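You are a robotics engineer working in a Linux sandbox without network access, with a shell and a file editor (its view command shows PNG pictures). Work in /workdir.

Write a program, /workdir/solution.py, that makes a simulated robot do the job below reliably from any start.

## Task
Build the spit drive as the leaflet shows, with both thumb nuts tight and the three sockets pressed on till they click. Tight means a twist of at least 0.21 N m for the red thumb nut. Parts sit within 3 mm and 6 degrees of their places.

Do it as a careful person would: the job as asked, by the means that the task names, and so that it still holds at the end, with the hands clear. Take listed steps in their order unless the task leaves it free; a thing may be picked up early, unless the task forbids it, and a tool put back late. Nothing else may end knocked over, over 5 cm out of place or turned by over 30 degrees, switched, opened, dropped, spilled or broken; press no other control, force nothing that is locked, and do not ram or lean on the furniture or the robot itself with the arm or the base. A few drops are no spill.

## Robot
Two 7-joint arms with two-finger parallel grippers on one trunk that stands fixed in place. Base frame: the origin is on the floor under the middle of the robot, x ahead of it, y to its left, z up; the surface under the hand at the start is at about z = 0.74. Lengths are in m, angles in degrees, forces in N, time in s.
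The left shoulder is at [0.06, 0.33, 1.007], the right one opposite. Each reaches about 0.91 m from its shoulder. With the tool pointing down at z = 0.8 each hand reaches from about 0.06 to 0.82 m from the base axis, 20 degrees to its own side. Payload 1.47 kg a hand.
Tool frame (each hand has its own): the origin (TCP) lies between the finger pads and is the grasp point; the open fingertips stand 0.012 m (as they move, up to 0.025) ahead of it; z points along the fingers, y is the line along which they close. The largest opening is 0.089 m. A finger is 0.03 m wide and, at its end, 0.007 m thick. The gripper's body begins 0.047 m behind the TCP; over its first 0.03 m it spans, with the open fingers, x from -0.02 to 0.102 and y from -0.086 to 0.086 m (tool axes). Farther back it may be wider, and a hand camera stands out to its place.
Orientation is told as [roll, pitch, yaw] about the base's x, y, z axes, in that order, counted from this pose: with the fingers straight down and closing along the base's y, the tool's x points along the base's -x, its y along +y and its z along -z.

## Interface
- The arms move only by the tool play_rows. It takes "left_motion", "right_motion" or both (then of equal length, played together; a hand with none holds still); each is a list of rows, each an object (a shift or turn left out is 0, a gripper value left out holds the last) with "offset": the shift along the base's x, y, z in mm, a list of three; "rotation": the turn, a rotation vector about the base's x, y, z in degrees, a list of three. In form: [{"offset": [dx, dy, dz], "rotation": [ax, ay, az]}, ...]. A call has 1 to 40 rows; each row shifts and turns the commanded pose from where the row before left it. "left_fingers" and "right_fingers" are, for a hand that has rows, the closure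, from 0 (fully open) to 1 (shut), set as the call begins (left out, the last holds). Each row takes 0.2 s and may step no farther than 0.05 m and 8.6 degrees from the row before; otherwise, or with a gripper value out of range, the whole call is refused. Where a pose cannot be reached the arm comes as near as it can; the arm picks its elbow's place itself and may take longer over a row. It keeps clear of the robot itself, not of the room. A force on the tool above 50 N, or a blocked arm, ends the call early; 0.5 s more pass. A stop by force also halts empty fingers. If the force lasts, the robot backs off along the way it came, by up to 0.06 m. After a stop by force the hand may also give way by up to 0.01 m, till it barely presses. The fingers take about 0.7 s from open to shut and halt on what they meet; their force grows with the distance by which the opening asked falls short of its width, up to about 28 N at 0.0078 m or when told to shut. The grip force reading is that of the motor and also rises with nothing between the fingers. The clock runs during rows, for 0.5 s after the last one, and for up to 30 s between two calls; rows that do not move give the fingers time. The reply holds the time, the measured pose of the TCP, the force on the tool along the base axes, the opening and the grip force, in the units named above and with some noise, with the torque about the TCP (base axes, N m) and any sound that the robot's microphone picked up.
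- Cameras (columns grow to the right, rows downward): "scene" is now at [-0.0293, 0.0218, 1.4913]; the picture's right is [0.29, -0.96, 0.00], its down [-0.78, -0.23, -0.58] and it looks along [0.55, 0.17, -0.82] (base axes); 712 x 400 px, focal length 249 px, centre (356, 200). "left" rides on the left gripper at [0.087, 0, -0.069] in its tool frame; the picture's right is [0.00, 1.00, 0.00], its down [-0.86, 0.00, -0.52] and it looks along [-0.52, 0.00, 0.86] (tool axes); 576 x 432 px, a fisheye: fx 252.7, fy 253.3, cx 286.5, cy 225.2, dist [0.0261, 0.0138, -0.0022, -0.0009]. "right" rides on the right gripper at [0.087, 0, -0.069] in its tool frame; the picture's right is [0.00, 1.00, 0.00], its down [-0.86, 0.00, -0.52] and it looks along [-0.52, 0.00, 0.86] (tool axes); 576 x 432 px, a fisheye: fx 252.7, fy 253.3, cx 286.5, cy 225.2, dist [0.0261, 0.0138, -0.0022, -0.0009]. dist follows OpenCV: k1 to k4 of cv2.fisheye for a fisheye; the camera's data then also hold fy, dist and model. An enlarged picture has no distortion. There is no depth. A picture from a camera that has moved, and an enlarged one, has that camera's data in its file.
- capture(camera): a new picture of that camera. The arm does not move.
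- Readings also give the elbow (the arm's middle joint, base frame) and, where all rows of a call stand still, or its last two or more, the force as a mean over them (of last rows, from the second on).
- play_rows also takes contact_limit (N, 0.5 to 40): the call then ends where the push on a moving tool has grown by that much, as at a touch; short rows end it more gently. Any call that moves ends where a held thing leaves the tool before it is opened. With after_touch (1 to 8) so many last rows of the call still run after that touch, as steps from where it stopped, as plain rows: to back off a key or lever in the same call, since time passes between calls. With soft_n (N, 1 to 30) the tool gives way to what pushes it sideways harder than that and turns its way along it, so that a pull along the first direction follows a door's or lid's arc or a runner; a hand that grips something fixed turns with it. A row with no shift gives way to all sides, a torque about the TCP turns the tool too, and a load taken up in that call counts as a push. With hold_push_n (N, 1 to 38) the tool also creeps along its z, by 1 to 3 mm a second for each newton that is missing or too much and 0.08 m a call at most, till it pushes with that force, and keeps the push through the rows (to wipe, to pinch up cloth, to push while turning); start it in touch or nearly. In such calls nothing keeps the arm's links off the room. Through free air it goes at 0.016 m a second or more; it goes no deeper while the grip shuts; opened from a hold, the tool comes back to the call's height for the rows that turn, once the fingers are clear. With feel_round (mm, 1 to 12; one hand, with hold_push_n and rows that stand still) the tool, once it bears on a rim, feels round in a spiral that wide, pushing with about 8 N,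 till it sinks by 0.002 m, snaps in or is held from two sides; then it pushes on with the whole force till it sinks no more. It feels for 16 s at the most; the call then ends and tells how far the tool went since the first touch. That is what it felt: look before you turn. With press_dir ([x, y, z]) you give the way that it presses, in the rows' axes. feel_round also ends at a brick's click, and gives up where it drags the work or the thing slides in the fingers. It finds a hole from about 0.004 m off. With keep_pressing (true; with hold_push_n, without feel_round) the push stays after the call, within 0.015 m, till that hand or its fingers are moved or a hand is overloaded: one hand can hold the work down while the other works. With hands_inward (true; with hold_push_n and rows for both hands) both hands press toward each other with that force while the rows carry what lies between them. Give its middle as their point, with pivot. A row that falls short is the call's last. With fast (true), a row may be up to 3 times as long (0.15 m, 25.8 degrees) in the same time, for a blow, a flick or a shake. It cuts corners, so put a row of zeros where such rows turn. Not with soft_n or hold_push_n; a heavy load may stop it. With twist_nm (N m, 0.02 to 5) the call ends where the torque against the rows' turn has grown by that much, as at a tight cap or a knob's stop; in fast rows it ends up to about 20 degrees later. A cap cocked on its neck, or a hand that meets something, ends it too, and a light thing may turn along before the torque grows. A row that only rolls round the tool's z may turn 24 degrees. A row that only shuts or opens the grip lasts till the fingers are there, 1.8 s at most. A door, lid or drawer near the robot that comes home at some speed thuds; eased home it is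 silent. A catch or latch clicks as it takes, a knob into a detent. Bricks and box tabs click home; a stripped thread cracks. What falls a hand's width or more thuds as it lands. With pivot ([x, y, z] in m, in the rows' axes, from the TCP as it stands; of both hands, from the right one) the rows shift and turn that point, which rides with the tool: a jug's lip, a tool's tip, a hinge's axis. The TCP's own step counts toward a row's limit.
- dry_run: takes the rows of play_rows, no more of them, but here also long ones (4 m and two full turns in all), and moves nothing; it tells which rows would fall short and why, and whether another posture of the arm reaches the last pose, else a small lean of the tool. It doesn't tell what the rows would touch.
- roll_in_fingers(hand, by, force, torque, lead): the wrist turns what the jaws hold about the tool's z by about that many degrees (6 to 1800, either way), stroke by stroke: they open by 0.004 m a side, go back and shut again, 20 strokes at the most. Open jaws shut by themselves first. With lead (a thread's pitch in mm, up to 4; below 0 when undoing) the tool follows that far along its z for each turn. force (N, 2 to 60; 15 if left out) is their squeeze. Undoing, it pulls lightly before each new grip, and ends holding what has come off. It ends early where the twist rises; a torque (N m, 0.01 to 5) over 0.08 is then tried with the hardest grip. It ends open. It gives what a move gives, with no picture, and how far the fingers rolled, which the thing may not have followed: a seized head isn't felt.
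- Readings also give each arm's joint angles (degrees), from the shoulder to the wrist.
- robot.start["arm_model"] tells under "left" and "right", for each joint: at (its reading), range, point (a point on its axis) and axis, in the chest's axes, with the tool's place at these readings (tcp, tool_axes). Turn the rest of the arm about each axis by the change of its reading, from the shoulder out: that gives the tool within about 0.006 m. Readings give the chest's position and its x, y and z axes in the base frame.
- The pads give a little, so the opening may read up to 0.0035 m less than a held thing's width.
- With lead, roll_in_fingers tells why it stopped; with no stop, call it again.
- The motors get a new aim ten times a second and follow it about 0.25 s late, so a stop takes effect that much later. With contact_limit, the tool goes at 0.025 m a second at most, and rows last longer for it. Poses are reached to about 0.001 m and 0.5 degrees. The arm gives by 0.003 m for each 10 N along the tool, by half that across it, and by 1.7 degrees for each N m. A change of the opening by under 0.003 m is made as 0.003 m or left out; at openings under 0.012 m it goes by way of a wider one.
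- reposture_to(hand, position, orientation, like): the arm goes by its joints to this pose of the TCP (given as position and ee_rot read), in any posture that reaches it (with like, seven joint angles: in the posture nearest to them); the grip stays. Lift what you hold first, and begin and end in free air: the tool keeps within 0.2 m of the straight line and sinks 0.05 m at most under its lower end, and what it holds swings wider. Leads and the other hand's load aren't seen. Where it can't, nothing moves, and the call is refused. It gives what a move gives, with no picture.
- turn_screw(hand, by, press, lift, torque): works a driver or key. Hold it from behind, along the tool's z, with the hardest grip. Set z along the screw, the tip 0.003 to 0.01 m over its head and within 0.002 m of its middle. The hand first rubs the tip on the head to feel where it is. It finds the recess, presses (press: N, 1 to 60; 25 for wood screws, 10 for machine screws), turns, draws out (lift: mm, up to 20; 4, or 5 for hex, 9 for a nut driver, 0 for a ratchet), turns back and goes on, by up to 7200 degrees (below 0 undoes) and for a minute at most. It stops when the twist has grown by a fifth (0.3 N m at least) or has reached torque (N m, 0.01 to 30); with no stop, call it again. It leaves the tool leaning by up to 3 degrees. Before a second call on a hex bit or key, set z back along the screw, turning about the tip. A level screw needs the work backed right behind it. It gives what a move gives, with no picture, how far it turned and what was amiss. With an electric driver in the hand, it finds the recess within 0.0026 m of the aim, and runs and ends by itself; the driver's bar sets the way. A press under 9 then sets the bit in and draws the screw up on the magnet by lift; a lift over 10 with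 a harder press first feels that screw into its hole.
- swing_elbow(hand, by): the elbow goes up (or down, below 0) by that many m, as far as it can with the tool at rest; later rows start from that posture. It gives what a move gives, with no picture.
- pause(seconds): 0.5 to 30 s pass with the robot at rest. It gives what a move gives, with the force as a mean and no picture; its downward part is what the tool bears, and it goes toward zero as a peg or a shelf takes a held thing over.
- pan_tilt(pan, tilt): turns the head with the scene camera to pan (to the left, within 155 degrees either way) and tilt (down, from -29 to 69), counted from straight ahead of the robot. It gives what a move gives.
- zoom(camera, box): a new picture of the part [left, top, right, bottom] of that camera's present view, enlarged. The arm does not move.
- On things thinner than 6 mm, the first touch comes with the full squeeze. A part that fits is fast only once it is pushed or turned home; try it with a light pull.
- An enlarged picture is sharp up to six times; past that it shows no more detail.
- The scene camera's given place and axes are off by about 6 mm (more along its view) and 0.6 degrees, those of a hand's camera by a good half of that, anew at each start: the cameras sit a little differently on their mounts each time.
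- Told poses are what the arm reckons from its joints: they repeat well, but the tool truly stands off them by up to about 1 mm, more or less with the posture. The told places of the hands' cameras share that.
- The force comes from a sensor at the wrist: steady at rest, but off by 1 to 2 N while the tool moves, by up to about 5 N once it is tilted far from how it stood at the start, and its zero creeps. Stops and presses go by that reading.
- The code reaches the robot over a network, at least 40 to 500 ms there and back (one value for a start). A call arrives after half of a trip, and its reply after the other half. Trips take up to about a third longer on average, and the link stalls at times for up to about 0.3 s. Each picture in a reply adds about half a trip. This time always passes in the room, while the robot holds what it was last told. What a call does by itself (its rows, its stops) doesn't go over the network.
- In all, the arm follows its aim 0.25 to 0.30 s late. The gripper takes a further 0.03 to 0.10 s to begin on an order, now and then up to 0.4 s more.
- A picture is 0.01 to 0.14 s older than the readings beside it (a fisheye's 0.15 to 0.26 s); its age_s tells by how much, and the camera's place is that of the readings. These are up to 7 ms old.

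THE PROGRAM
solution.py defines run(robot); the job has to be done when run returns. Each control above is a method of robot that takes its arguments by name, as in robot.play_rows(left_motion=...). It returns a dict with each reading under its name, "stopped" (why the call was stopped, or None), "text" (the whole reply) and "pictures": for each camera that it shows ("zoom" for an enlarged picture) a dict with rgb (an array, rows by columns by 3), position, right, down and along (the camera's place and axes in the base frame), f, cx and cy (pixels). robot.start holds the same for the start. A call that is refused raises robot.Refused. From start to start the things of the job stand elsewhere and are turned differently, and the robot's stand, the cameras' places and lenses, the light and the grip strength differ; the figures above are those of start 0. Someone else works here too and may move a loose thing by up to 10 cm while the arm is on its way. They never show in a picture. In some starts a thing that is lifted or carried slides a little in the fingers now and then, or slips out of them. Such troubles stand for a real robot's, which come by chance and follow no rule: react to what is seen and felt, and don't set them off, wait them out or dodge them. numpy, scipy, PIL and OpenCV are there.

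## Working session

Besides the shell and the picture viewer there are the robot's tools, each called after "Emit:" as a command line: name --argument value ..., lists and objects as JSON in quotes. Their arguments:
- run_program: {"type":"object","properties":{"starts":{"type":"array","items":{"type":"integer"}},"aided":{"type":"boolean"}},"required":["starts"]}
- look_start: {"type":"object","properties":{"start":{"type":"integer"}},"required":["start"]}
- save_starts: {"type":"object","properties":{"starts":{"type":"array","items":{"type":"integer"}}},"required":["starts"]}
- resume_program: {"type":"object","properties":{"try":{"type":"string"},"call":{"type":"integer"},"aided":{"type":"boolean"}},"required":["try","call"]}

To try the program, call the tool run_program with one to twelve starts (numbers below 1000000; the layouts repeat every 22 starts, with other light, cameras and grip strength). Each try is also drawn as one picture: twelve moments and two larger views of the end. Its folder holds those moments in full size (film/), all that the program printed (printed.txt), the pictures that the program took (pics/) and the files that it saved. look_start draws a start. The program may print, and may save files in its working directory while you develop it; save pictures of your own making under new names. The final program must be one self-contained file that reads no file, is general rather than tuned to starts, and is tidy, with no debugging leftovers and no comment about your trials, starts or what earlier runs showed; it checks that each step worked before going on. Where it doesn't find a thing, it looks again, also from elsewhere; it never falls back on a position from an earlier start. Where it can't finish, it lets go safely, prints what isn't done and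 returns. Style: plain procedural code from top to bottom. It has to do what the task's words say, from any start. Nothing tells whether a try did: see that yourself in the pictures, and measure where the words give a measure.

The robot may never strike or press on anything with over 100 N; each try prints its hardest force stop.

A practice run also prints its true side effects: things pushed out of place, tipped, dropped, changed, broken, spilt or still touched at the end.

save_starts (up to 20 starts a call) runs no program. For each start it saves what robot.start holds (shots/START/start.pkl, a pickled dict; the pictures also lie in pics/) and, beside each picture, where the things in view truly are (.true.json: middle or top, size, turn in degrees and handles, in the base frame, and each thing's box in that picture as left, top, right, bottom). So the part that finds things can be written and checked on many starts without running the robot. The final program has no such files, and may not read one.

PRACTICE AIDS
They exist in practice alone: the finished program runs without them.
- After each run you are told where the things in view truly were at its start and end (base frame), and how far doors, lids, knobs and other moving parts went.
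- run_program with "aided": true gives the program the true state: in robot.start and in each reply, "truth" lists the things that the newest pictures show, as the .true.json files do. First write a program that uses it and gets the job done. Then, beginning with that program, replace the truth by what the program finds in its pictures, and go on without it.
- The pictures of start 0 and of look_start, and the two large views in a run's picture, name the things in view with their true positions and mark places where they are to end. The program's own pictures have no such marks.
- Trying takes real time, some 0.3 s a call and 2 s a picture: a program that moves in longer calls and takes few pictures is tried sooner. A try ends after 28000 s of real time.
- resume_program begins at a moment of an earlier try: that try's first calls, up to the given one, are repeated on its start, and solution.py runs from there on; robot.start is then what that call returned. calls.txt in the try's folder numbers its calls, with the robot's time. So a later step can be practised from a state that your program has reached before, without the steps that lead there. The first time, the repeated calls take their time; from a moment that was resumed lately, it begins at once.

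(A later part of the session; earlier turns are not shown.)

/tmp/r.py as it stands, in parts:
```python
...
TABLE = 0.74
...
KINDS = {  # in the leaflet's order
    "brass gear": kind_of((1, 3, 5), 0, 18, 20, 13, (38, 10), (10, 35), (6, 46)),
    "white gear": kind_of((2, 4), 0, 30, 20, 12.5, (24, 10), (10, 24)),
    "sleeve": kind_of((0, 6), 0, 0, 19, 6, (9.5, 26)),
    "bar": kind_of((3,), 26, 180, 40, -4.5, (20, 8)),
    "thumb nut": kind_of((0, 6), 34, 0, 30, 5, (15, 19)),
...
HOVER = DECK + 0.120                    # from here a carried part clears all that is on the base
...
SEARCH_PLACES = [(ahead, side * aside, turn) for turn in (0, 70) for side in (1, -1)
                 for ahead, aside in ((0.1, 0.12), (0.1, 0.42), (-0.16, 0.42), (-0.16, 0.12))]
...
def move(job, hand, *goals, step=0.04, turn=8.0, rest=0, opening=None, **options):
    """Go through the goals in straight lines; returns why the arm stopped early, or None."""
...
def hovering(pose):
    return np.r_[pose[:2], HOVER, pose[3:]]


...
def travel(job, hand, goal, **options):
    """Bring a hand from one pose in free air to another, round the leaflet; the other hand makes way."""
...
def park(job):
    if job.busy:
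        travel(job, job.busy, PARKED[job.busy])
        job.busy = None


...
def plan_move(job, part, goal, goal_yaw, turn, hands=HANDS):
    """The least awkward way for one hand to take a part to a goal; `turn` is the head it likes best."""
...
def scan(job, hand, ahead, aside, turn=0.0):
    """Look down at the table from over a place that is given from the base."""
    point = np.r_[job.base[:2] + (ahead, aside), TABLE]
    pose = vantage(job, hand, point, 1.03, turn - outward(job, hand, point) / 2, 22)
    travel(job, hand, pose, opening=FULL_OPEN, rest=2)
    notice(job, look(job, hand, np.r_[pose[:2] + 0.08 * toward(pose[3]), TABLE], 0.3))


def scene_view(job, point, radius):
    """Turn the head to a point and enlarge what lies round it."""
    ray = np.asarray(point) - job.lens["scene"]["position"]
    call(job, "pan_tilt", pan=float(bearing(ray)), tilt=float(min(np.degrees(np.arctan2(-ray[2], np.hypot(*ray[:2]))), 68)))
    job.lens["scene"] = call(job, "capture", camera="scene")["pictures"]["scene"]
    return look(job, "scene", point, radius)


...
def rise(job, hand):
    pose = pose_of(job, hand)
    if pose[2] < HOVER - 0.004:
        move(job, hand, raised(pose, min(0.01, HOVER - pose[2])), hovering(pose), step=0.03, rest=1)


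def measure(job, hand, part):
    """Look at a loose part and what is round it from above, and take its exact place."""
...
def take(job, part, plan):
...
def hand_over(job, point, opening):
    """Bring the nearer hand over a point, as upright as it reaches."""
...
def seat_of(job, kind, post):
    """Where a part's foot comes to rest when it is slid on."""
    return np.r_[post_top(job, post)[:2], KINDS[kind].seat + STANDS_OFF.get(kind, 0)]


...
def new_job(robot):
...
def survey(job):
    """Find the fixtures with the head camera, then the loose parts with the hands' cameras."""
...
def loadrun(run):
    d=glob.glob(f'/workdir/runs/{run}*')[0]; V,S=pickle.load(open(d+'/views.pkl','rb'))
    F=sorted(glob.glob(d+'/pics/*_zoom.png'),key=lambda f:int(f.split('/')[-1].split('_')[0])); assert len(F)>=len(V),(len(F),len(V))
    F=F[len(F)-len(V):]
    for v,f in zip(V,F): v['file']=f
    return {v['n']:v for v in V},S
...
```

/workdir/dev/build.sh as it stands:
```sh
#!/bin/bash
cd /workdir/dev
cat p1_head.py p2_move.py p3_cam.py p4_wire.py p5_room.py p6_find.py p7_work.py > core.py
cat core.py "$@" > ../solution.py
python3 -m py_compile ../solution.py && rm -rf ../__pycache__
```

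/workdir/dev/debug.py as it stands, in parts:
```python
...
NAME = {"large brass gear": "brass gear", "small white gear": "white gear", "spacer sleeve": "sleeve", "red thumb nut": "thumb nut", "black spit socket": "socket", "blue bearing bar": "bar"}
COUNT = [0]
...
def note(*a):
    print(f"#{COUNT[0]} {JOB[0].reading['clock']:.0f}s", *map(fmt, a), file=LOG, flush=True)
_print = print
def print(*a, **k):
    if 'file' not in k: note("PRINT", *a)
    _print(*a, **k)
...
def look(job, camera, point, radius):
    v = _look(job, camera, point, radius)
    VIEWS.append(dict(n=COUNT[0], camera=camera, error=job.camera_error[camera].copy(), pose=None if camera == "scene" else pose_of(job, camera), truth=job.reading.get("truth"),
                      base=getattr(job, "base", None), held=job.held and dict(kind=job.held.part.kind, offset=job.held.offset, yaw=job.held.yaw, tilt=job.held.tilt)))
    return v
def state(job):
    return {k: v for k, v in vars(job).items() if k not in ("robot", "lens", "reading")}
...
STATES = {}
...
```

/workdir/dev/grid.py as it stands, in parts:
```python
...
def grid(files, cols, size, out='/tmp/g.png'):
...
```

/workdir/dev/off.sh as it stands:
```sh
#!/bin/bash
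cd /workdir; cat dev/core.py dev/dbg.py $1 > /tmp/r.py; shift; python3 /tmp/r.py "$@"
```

View /tmp/g.png

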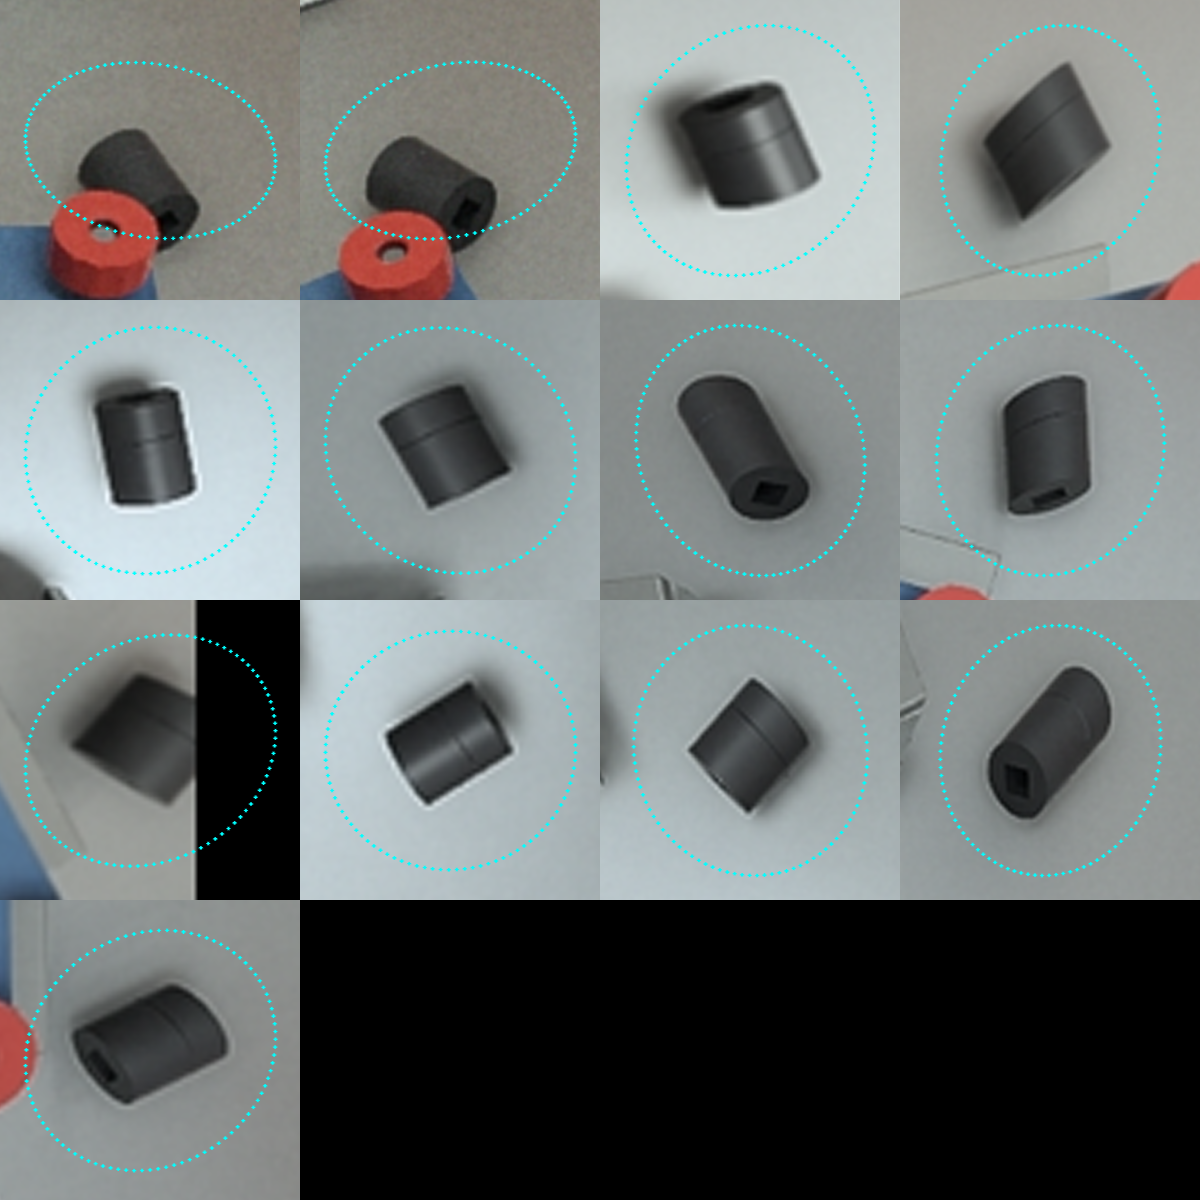

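```bash
cd /workdir/dev; cat > x_drop.py <<'EOF'
# ======== drop experiment (dev only)
def truth_of(job):
    return job.reading.get("truth") or []
def drop_all(job, rng):
    for part in [p for p in job.parts if p.kind != "bar"]:
        try:
            kind = part.kind
            post = rng.choice(KINDS[kind].posts)
            seat = seat_of(job, kind, post)
            plan = plan_move(job, part, part.foot + 0, part.yaw, 0)
            hand = plan.hand
            travel(job, hand, hovering(plan.take), opening=0.06, rest=2)
            measure(job, hand, part)
            plan = plan_move(job, part, part.foot + 0, part.yaw, 0, [hand])
            take(job, part, plan)
            a = hovering(plan.take); b = a.copy(); b[:2] = seat[:2]
            k = rng.uniform(0.0, 0.6); m = a + k * (b - a)
            travel(job, hand, m)
            d = (b - a); d = d / np.linalg.norm(d[:2])
            move(job, hand, m + 0.09 * d, opening=KINDS[kind].width + 0.003)
            note("dropped", kind, m[:2] * 1000)
            job.held = None
        except (Trouble, job.robot.Refused) as e:
            note("trouble", e); job.held = None; rise(job, job.busy)
def run(robot):
    job = new_job(robot)
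    try:
        survey(job)
        STATES[0] = pickle.dumps(state(job))
        drop_all(job, np.random.default_rng(int(job.base[0] * 1e5)))
        park(job)
        STATES[COUNT[0]] = pickle.dumps(state(job))
        note("scans")
        seen = {}
        for aside in (0, 0.35, -0.35):
            scene_view(job, np.r_[job.base[:2] + (-0.04, aside), TABLE], 0.33)
        for ahead, aside, turn in SEARCH_PLACES[:8]:
            scan(job, "left" if job.base[1] + aside > 0 else "right", ahead, aside, turn)
            for t in truth_of(job):
                if t["name"] in NAME: seen[t["name"], round(t["centre"][0], 2), round(t["centre"][1], 2)] = t
        note("close")
        for t in sorted(seen.values(), key=lambda t: t["centre"][1]):
            note("truth", NAME[t["name"]], t["centre"], t["tilt"], t["yaw"], t["size"])
            if t["tilt"] > 3 or t["foot_top_z"][0] > 0.745 and "bar" not in t["name"]:
                try:
                    c = np.array(t["centre"])
                    hand = hand_over(job, c, 0.06)
                    look(job, hand, c, 0.125)
                except Trouble as e: note("trouble", e)
        park(job)
    except Exception: note("EXC", traceback.format_exc()); _print(traceback.format_exc()[-300:])
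    pickle.dump((VIEWS, STATES), open("views.pkl", "wb"))
EOF
./build.sh debug.py x_drop.py
```

```text
(no output)
```

Emit:
run_program --starts '[3,14]' --aided true

```text
start 3: the program ran to its end; ended at 219 s after 109 calls; force stops 0; side effects: none; picture: runs/021_start3/film.png
truly, at the start (base frame, m): large brass gear middle [0.627, 0.356, 0.763], turned 25.0 degrees; large brass gear middle [0.473, 0.574, 0.763], turned -64.0 degrees; large brass gear middle [0.445, 0.372, 0.763], turned -52.0 degrees; small white gear middle [0.653, -0.247, 0.752], turned -69.0 degrees; spacer sleeve middle [0.347, 0.447, 0.753], turned 78.0 degrees; small white gear middle [0.51, -0.174, 0.752], turned -30.0 degrees; spacer sleeve middle [0.353, 0.384, 0.753], turned -80.0 degrees; blue bearing bar middle [0.399, 0.087, 0.758], turned -94.0 degrees; red thumb nut middle [0.39, -0.312, 0.749], turned 77.0 degrees; red thumb nut middle [0.503, -0.019, 0.749], turned 26.0 degrees; black spit socket middle [0.498, 0.106, 0.756], turned 86.0 degrees; black spit socket middle [0.368, -0.159, 0.756], turned 126.0 degrees; black spit socket middle [0.737, -0.377, 0.756], turned -80.0 degrees; bar rest middle [0.399, 0.087, 0.747], turned -94.0 degrees
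truly, at the end (base frame, m): large brass gear middle [0.627, 0.356, 0.763], turned 25.0 degrees; large brass gear middle [0.473, 0.574, 0.763], turned -64.0 degrees; large brass gear middle [0.445, 0.372, 0.763], turned -52.0 degrees; small white gear middle [0.593, -0.174, 0.755], turned 20.0 degrees; spacer sleeve middle [0.347, 0.447, 0.753], turned 78.0 degrees; small white gear middle [0.398, -0.084, 0.786], turned 151.0 degrees; spacer sleeve middle [0.353, 0.384, 0.753], turned -80.0 degrees; blue bearing bar middle [0.399, 0.087, 0.758], turned -94.0 degrees; red thumb nut middle [0.489, -0.146, 0.749], turned 61.0 degrees; red thumb nut middle [0.487, 0.074, 0.749], turned 143.0 degrees; black spit socket middle [0.498, 0.106, 0.756], turned 86.0 degrees; black spit socket middle [0.368, -0.159, 0.756], turned 126.0 degrees; black spit socket middle [0.787, -0.223, 0.753], turned -119.0 degrees; bar rest middle [0.399, 0.087, 0.747], turned -94.0 degrees; leaflet middle [0.811, 0.039, 0.873], turned -73.0 degrees
^^^^^^^^^^^^^^^^^^^^^^^^^^^^^^^^^^^^^^^^^^^^^^^^^
  File "solution.py", line 1443, in drop_all
    take(job, part, plan)
    ~~~~^^^^^^^^^^^^^^^^^
  File "solution.py", line 911, in take
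    hand = plan.hand
           ^^^^^^^^^
AttributeError: 'types.SimpleNamespace' object has no attribute 'hand'

start 14: the program ran to its end; ended at 461 s after 213 calls; force stops 0; side effects: sd gear2 on the floor; sd nut0 on the floor; picture: runs/021_start14/film.png
truly, at the start (base frame, m): large brass gear middle [0.726, 0.081, 0.763], turned 3.0 degrees; large brass gear middle [0.7, 0.327, 0.763], turned -96.0 degrees; large brass gear middle [0.579, 0.28, 0.763], turned 104.0 degrees; small white gear middle [0.452, -0.377, 0.752], turned -58.0 degrees; spacer sleeve middle [0.644, 0.417, 0.753], turned 8.0 degrees; small white gear middle [0.836, -0.338, 0.752], turned 11.0 degrees; spacer sleeve middle [0.464, 0.247, 0.753], turned -66.0 degrees; blue bearing bar middle [0.467, 0.007, 0.758], turned -91.0 degrees; red thumb nut middle [0.738, -0.457, 0.749], turned -98.0 degrees; red thumb nut middle [0.709, -0.065, 0.749], turned 84.0 degrees; black spit socket middle [0.541, -0.179, 0.756], turned 14.0 degrees; black spit socket middle [0.405, -0.186, 0.756], turned -175.0 degrees; black spit socket middle [0.627, -0.46, 0.756], turned 160.0 degrees; bar rest middle [0.467, 0.007, 0.747], turned -91.0 degrees
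truly, at the end (base frame, m):
```

```bash
cd /workdir; grep -h "dropped\|trouble\|truth\|plan" runs/021_*/log.txt | cut -c1-170; grep -B3 -A3 "dropped" runs/021_start3/log.txt | grep "   \. " | tail -8 | cut -c1-250
```

```text
#62 131s dropped brass gear [723.89   79.807]
#74 159s dropped white gear [ 757.08  -229.818]
#83 175s trouble the fingers did not get the thumb nut
#94 199s dropped thumb nut [ 724.74  -424.005]
#106 223s dropped socket [ 625.579 -255.474]
#117 244s dropped socket [ 555.327 -145.925]
#130 274s dropped sleeve [504.531 141.058]
#143 304s dropped white gear [ 481.896 -299.971]
#155 326s dropped socket [ 455.259 -140.968]
#166 352s trouble the brass gear slipped out of the fingers
#176 373s dropped brass gear [601.693 201.293]
#185 394s dropped sleeve [634.144 303.131]
#62 131s dropped white gear [ 626.313 -159.131]
#74 152s dropped white gear [530.427 -82.186]
#86 174s dropped thumb nut [531.405 -62.425]
#98 197s dropped socket [ 677.882 -216.343]
#107 216s dropped thumb nut [485.131 -28.62 ]
    take(job, part, plan)
    hand = plan.hand
#96 193s    . play r 7 {} [ 736.7 -375.5  910.1   -1.9    3.6] F [-0.3, 0.2, -0.4] w 0.03 J [ 16  48 -35  65  27  72 -14] 
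#97 195s    . play r 5 {} [ 677.2 -216.6  910.1   -1.     4.2] F [-0.6, 0.3, -0.5] w 0.03 J [ 39  36 -37  86  23  62  -2] 
#98 197s    . play r 3 {'right_fingers': 0.66} [ 647.1 -132.8  909.8   -1.8    4.2] F [-0.4, -0.2, 0.0] w 0.03 J [ 47  34 -36  88  20  61   8] ['heard: thud, thud']
#99 200s    . play r 10 {'right_fingers': 0.33} [ 391.  -309.6  909.8   -0.    -0.2] F [-0.4, 0.3, -0.2] w 0.06 J [ 47 -31 -42 148 -23  58  23] 
#105 212s    . play r 7 {} [ 389.9 -310.8  909.8    0.     0.1] F [-0.6, 0.0, -0.4] w 0.03 J [ 49 -32 -43 148 -25  58  24] 
#106 215s    . play r 8 {} [485.5 -28.1 910.    0.    0.1] F [-0.3, 0.0, -0.2] w 0.03 J [ 69  16 -36 110  11  57  28] 
#107 216s    . play r 3 {'right_fingers': 0.63} [514.   56.5 909.5  -0.    0. ] F [-0.4, -0.2, -0.1] w 0.03 J [ 65  30 -31  90  17  64  30] ['heard: thud']
#108 218s    . play r 4 {'right_fingers': 0.33} [491.3 106.5 909.9   7.9   0. ] F [-0.5, 0.1, -0.1] w 0.06 J [ 66  33 -27  84  16  66  28] 
```

View /workdir/runs/021_start14/film.png

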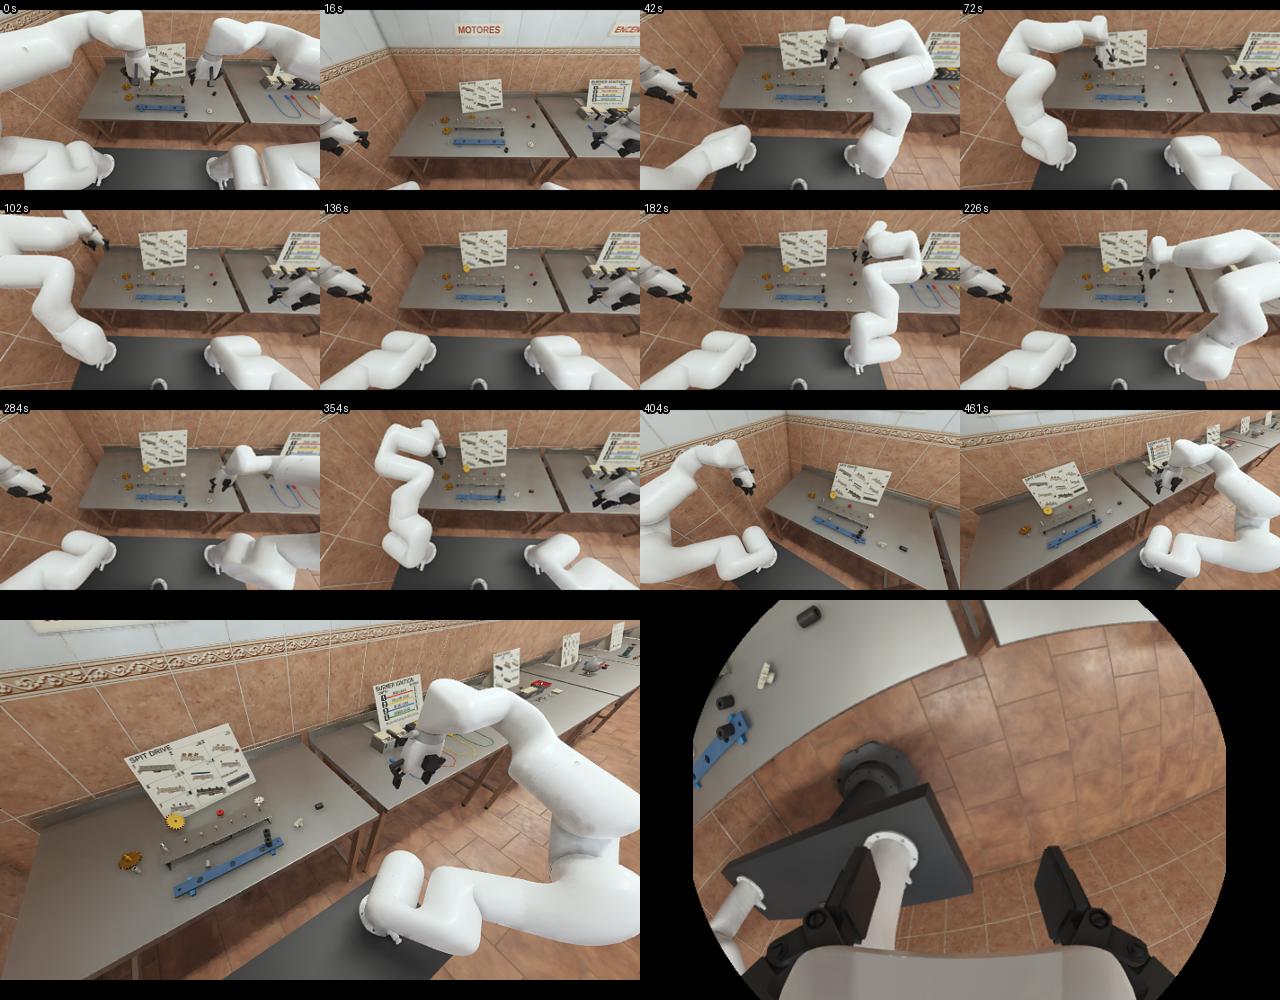

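```bash
cd /workdir; grep "^#16[1-7] \|^#8[0-4] " runs/021_start14/log.txt | cut -c1-280; tail -5 runs/021_start14/log.txt | cut -c1-200; cat > /tmp/a.py <<'EOF'
V,S=loadrun('021_start14')
ns=sorted(V); print(ns[-14:])
for n in ns[-14:]: print(n, V[n]['camera'], len(V[n]['truth'] or []))
seen={}
for n in ns:
    for t in V[n]['truth'] or []:
        if t['tilt']>3 or (t['foot_top_z'][0]>0.745 and 'bar' not in t['name']): seen[t['name'],tuple(np.round(t['centre'],2))]=(n,t)
for k,(n,t) in seen.items(): print(n,t['name'],t['centre'],t['tilt'],t['yaw'],t['foot_top_z'])
V,S=loadrun('021_start3'); seen={}
for n in sorted(V):
    for t in V[n]['truth'] or []:
        if t['tilt']>3 or (t['foot_top_z'][0]>0.745 and 'bar' not in t['name']): seen[t['name'],tuple(np.round(t['centre'],2))]=(n,t)
for k,(n,t) in seen.items(): print(n,t['name'],t['centre'],t['tilt'],t['yaw'],t['foot_top_z'])
EOF
dev/off.sh /tmp/a.py
```

```text
#80 171s    . play r 1 {'contact_limit': 5} [709.4 -65.9 772.2   0.4   7.9] F [-0.5, -0.8, 0.6] w 0.04 J [ 40  58 -28  69  25  51  11] 
#81 172s    . play r 1 {'contact_limit': 5} [709.  -65.5 772.5  -0.1   8.4] F [-0.3, -0.6, 0.8] w 0.04 J [ 41  57 -28  71  26  50  11] 
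#82 174s    . play r 1 {'contact_limit': 5} [708.9 -66.  771.1  -0.1   7.9] F [-0.5, -0.6, 0.8] w 0.04 J [ 40  58 -28  70  25  51  11] 
#83 175s    . play r 1 {'right_fingers': 1.0} [709.  -66.  771.2  -0.1   7.9] F [-0.5, -0.6, 0.8] w 0.00 J [ 40  58 -28  70  25  51  11] 
#83 175s trouble the fingers did not get the thumb nut
#84 178s    . play r 7 {} [708.8 -66.1 910.3  -0.1   8. ] F [-0.2, -0.3, 1.1] w 0.00 J [ 40  48 -30  62  20  67  14] 
#161 345s    . play l 2 {'contact_limit': 5} [699.3 328.1 778.8  -0.8  -0. ] F [-0.5, -0.2, 0.3] w 0.03 J [ 27  53 -38  81  35  58 -19] 
#162 346s    . play l 1 {'contact_limit': 5} [699.  327.2 777.9  -0.8   0. ] F [-0.4, -0.1, 0.2] w 0.03 J [ 27  53 -38  81  36  58 -20] 
#163 348s    . play l 1 {'contact_limit': 5} [699.1 327.  778.1  -0.3  -0.5] F [-0.5, -0.1, 0.2] w 0.03 J [ 27  53 -38  80  35  59 -19] 
#164 349s    . play l 1 {'contact_limit': 5} [698.7 326.8 778.1  -0.3   0. ] F [-0.4, 0.0, 0.3] w 0.03 J [ 27  53 -38  81  36  58 -19] 
#165 350s    . play l 1 {'left_fingers': 1.0} [698.8 326.9 778.   -0.3   0.6] F [0.1, 0.3, 0.3] w 0.02 J [ 28  53 -38  82  36  58 -19] 
#166 352s    . play l 7 {} [698.  326.3 868.2  -0.4   0.4] F [-0.2, -0.6, 0.0] w 0.00 J [ 28  45 -41  79  30  67 -16] ['stopped in row 5 (left hand): the held thing left the tool; the commanded pose is now the measured one']
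#166 352s trouble the brass gear slipped out of the fingers
#167 354s    . play l 4 {} [697.8 326.7 910.5  -0.3   0.4] F [-0.4, -0.1, 0.0] w 0.00 J [ 28  43 -42  75  28  72 -15] 
#210 449s   parts ba(470,8,1.00) th(709,-66,0.13) br(699,327,0.44) th(746,-22,0.95) so(528,-151,0.87) sl(716,-192,0.07) sl(635,306,0.76)
#211 454s    . play r 10 {'right_fingers': 0.0} [ 464.  -110.4 1029.5   14.1   22. ] F [0.0, -1.4, 0.6] w 0.09 J [ 64 -21 -29 132 -24  48  34] 
#212 454s   parts ba(470,8,1.00) th(709,-66,0.08) br(699,327,0.44) th(746,-22,0.94) so(528,-151,0.73) sl(716,-192,0.04) sl(635,306,0.76)
#212 454s close
#213 460s    . play r 13 {} [ 250.7 -560.6 1050.2  -20.    -0.2] F [0.5, -1.1, 0.6] w 0.09 J [ 27 -64 -44 131 -39 102  15] 
[158, 169, 178, 189, 192, 195, 197, 199, 201, 203, 206, 208, 210, 212]
158 left 0
169 left 0
178 left 0
189 scene 0
192 scene 0
195 scene 0
197 left 0
199 left 0
201 left 0
203 left 0
206 right 0
208 right 0
210 right 0
212 right 0
65 large brass gear [0.786, 0.16, 0.759] 132 -65.0 [0.704, 0.815]
109 small white gear [0.593, -0.174, 0.755] 7 20.0 [0.739, 0.77]
109 small white gear [0.398, -0.084, 0.786] 90 151.0 [0.756, 0.815]
109 black spit socket [0.787, -0.223, 0.753] 90 -119.0 [0.734, 0.772]
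```

```bash
cd /workdir; cat > /tmp/a.py <<'EOF'
V,S=loadrun('021_start14')
grid([V[n]['file'] for n in (197,201,203,206,210,212)],3,576)
EOF
dev/off.sh /tmp/a.py
```

```text
(no output)
```

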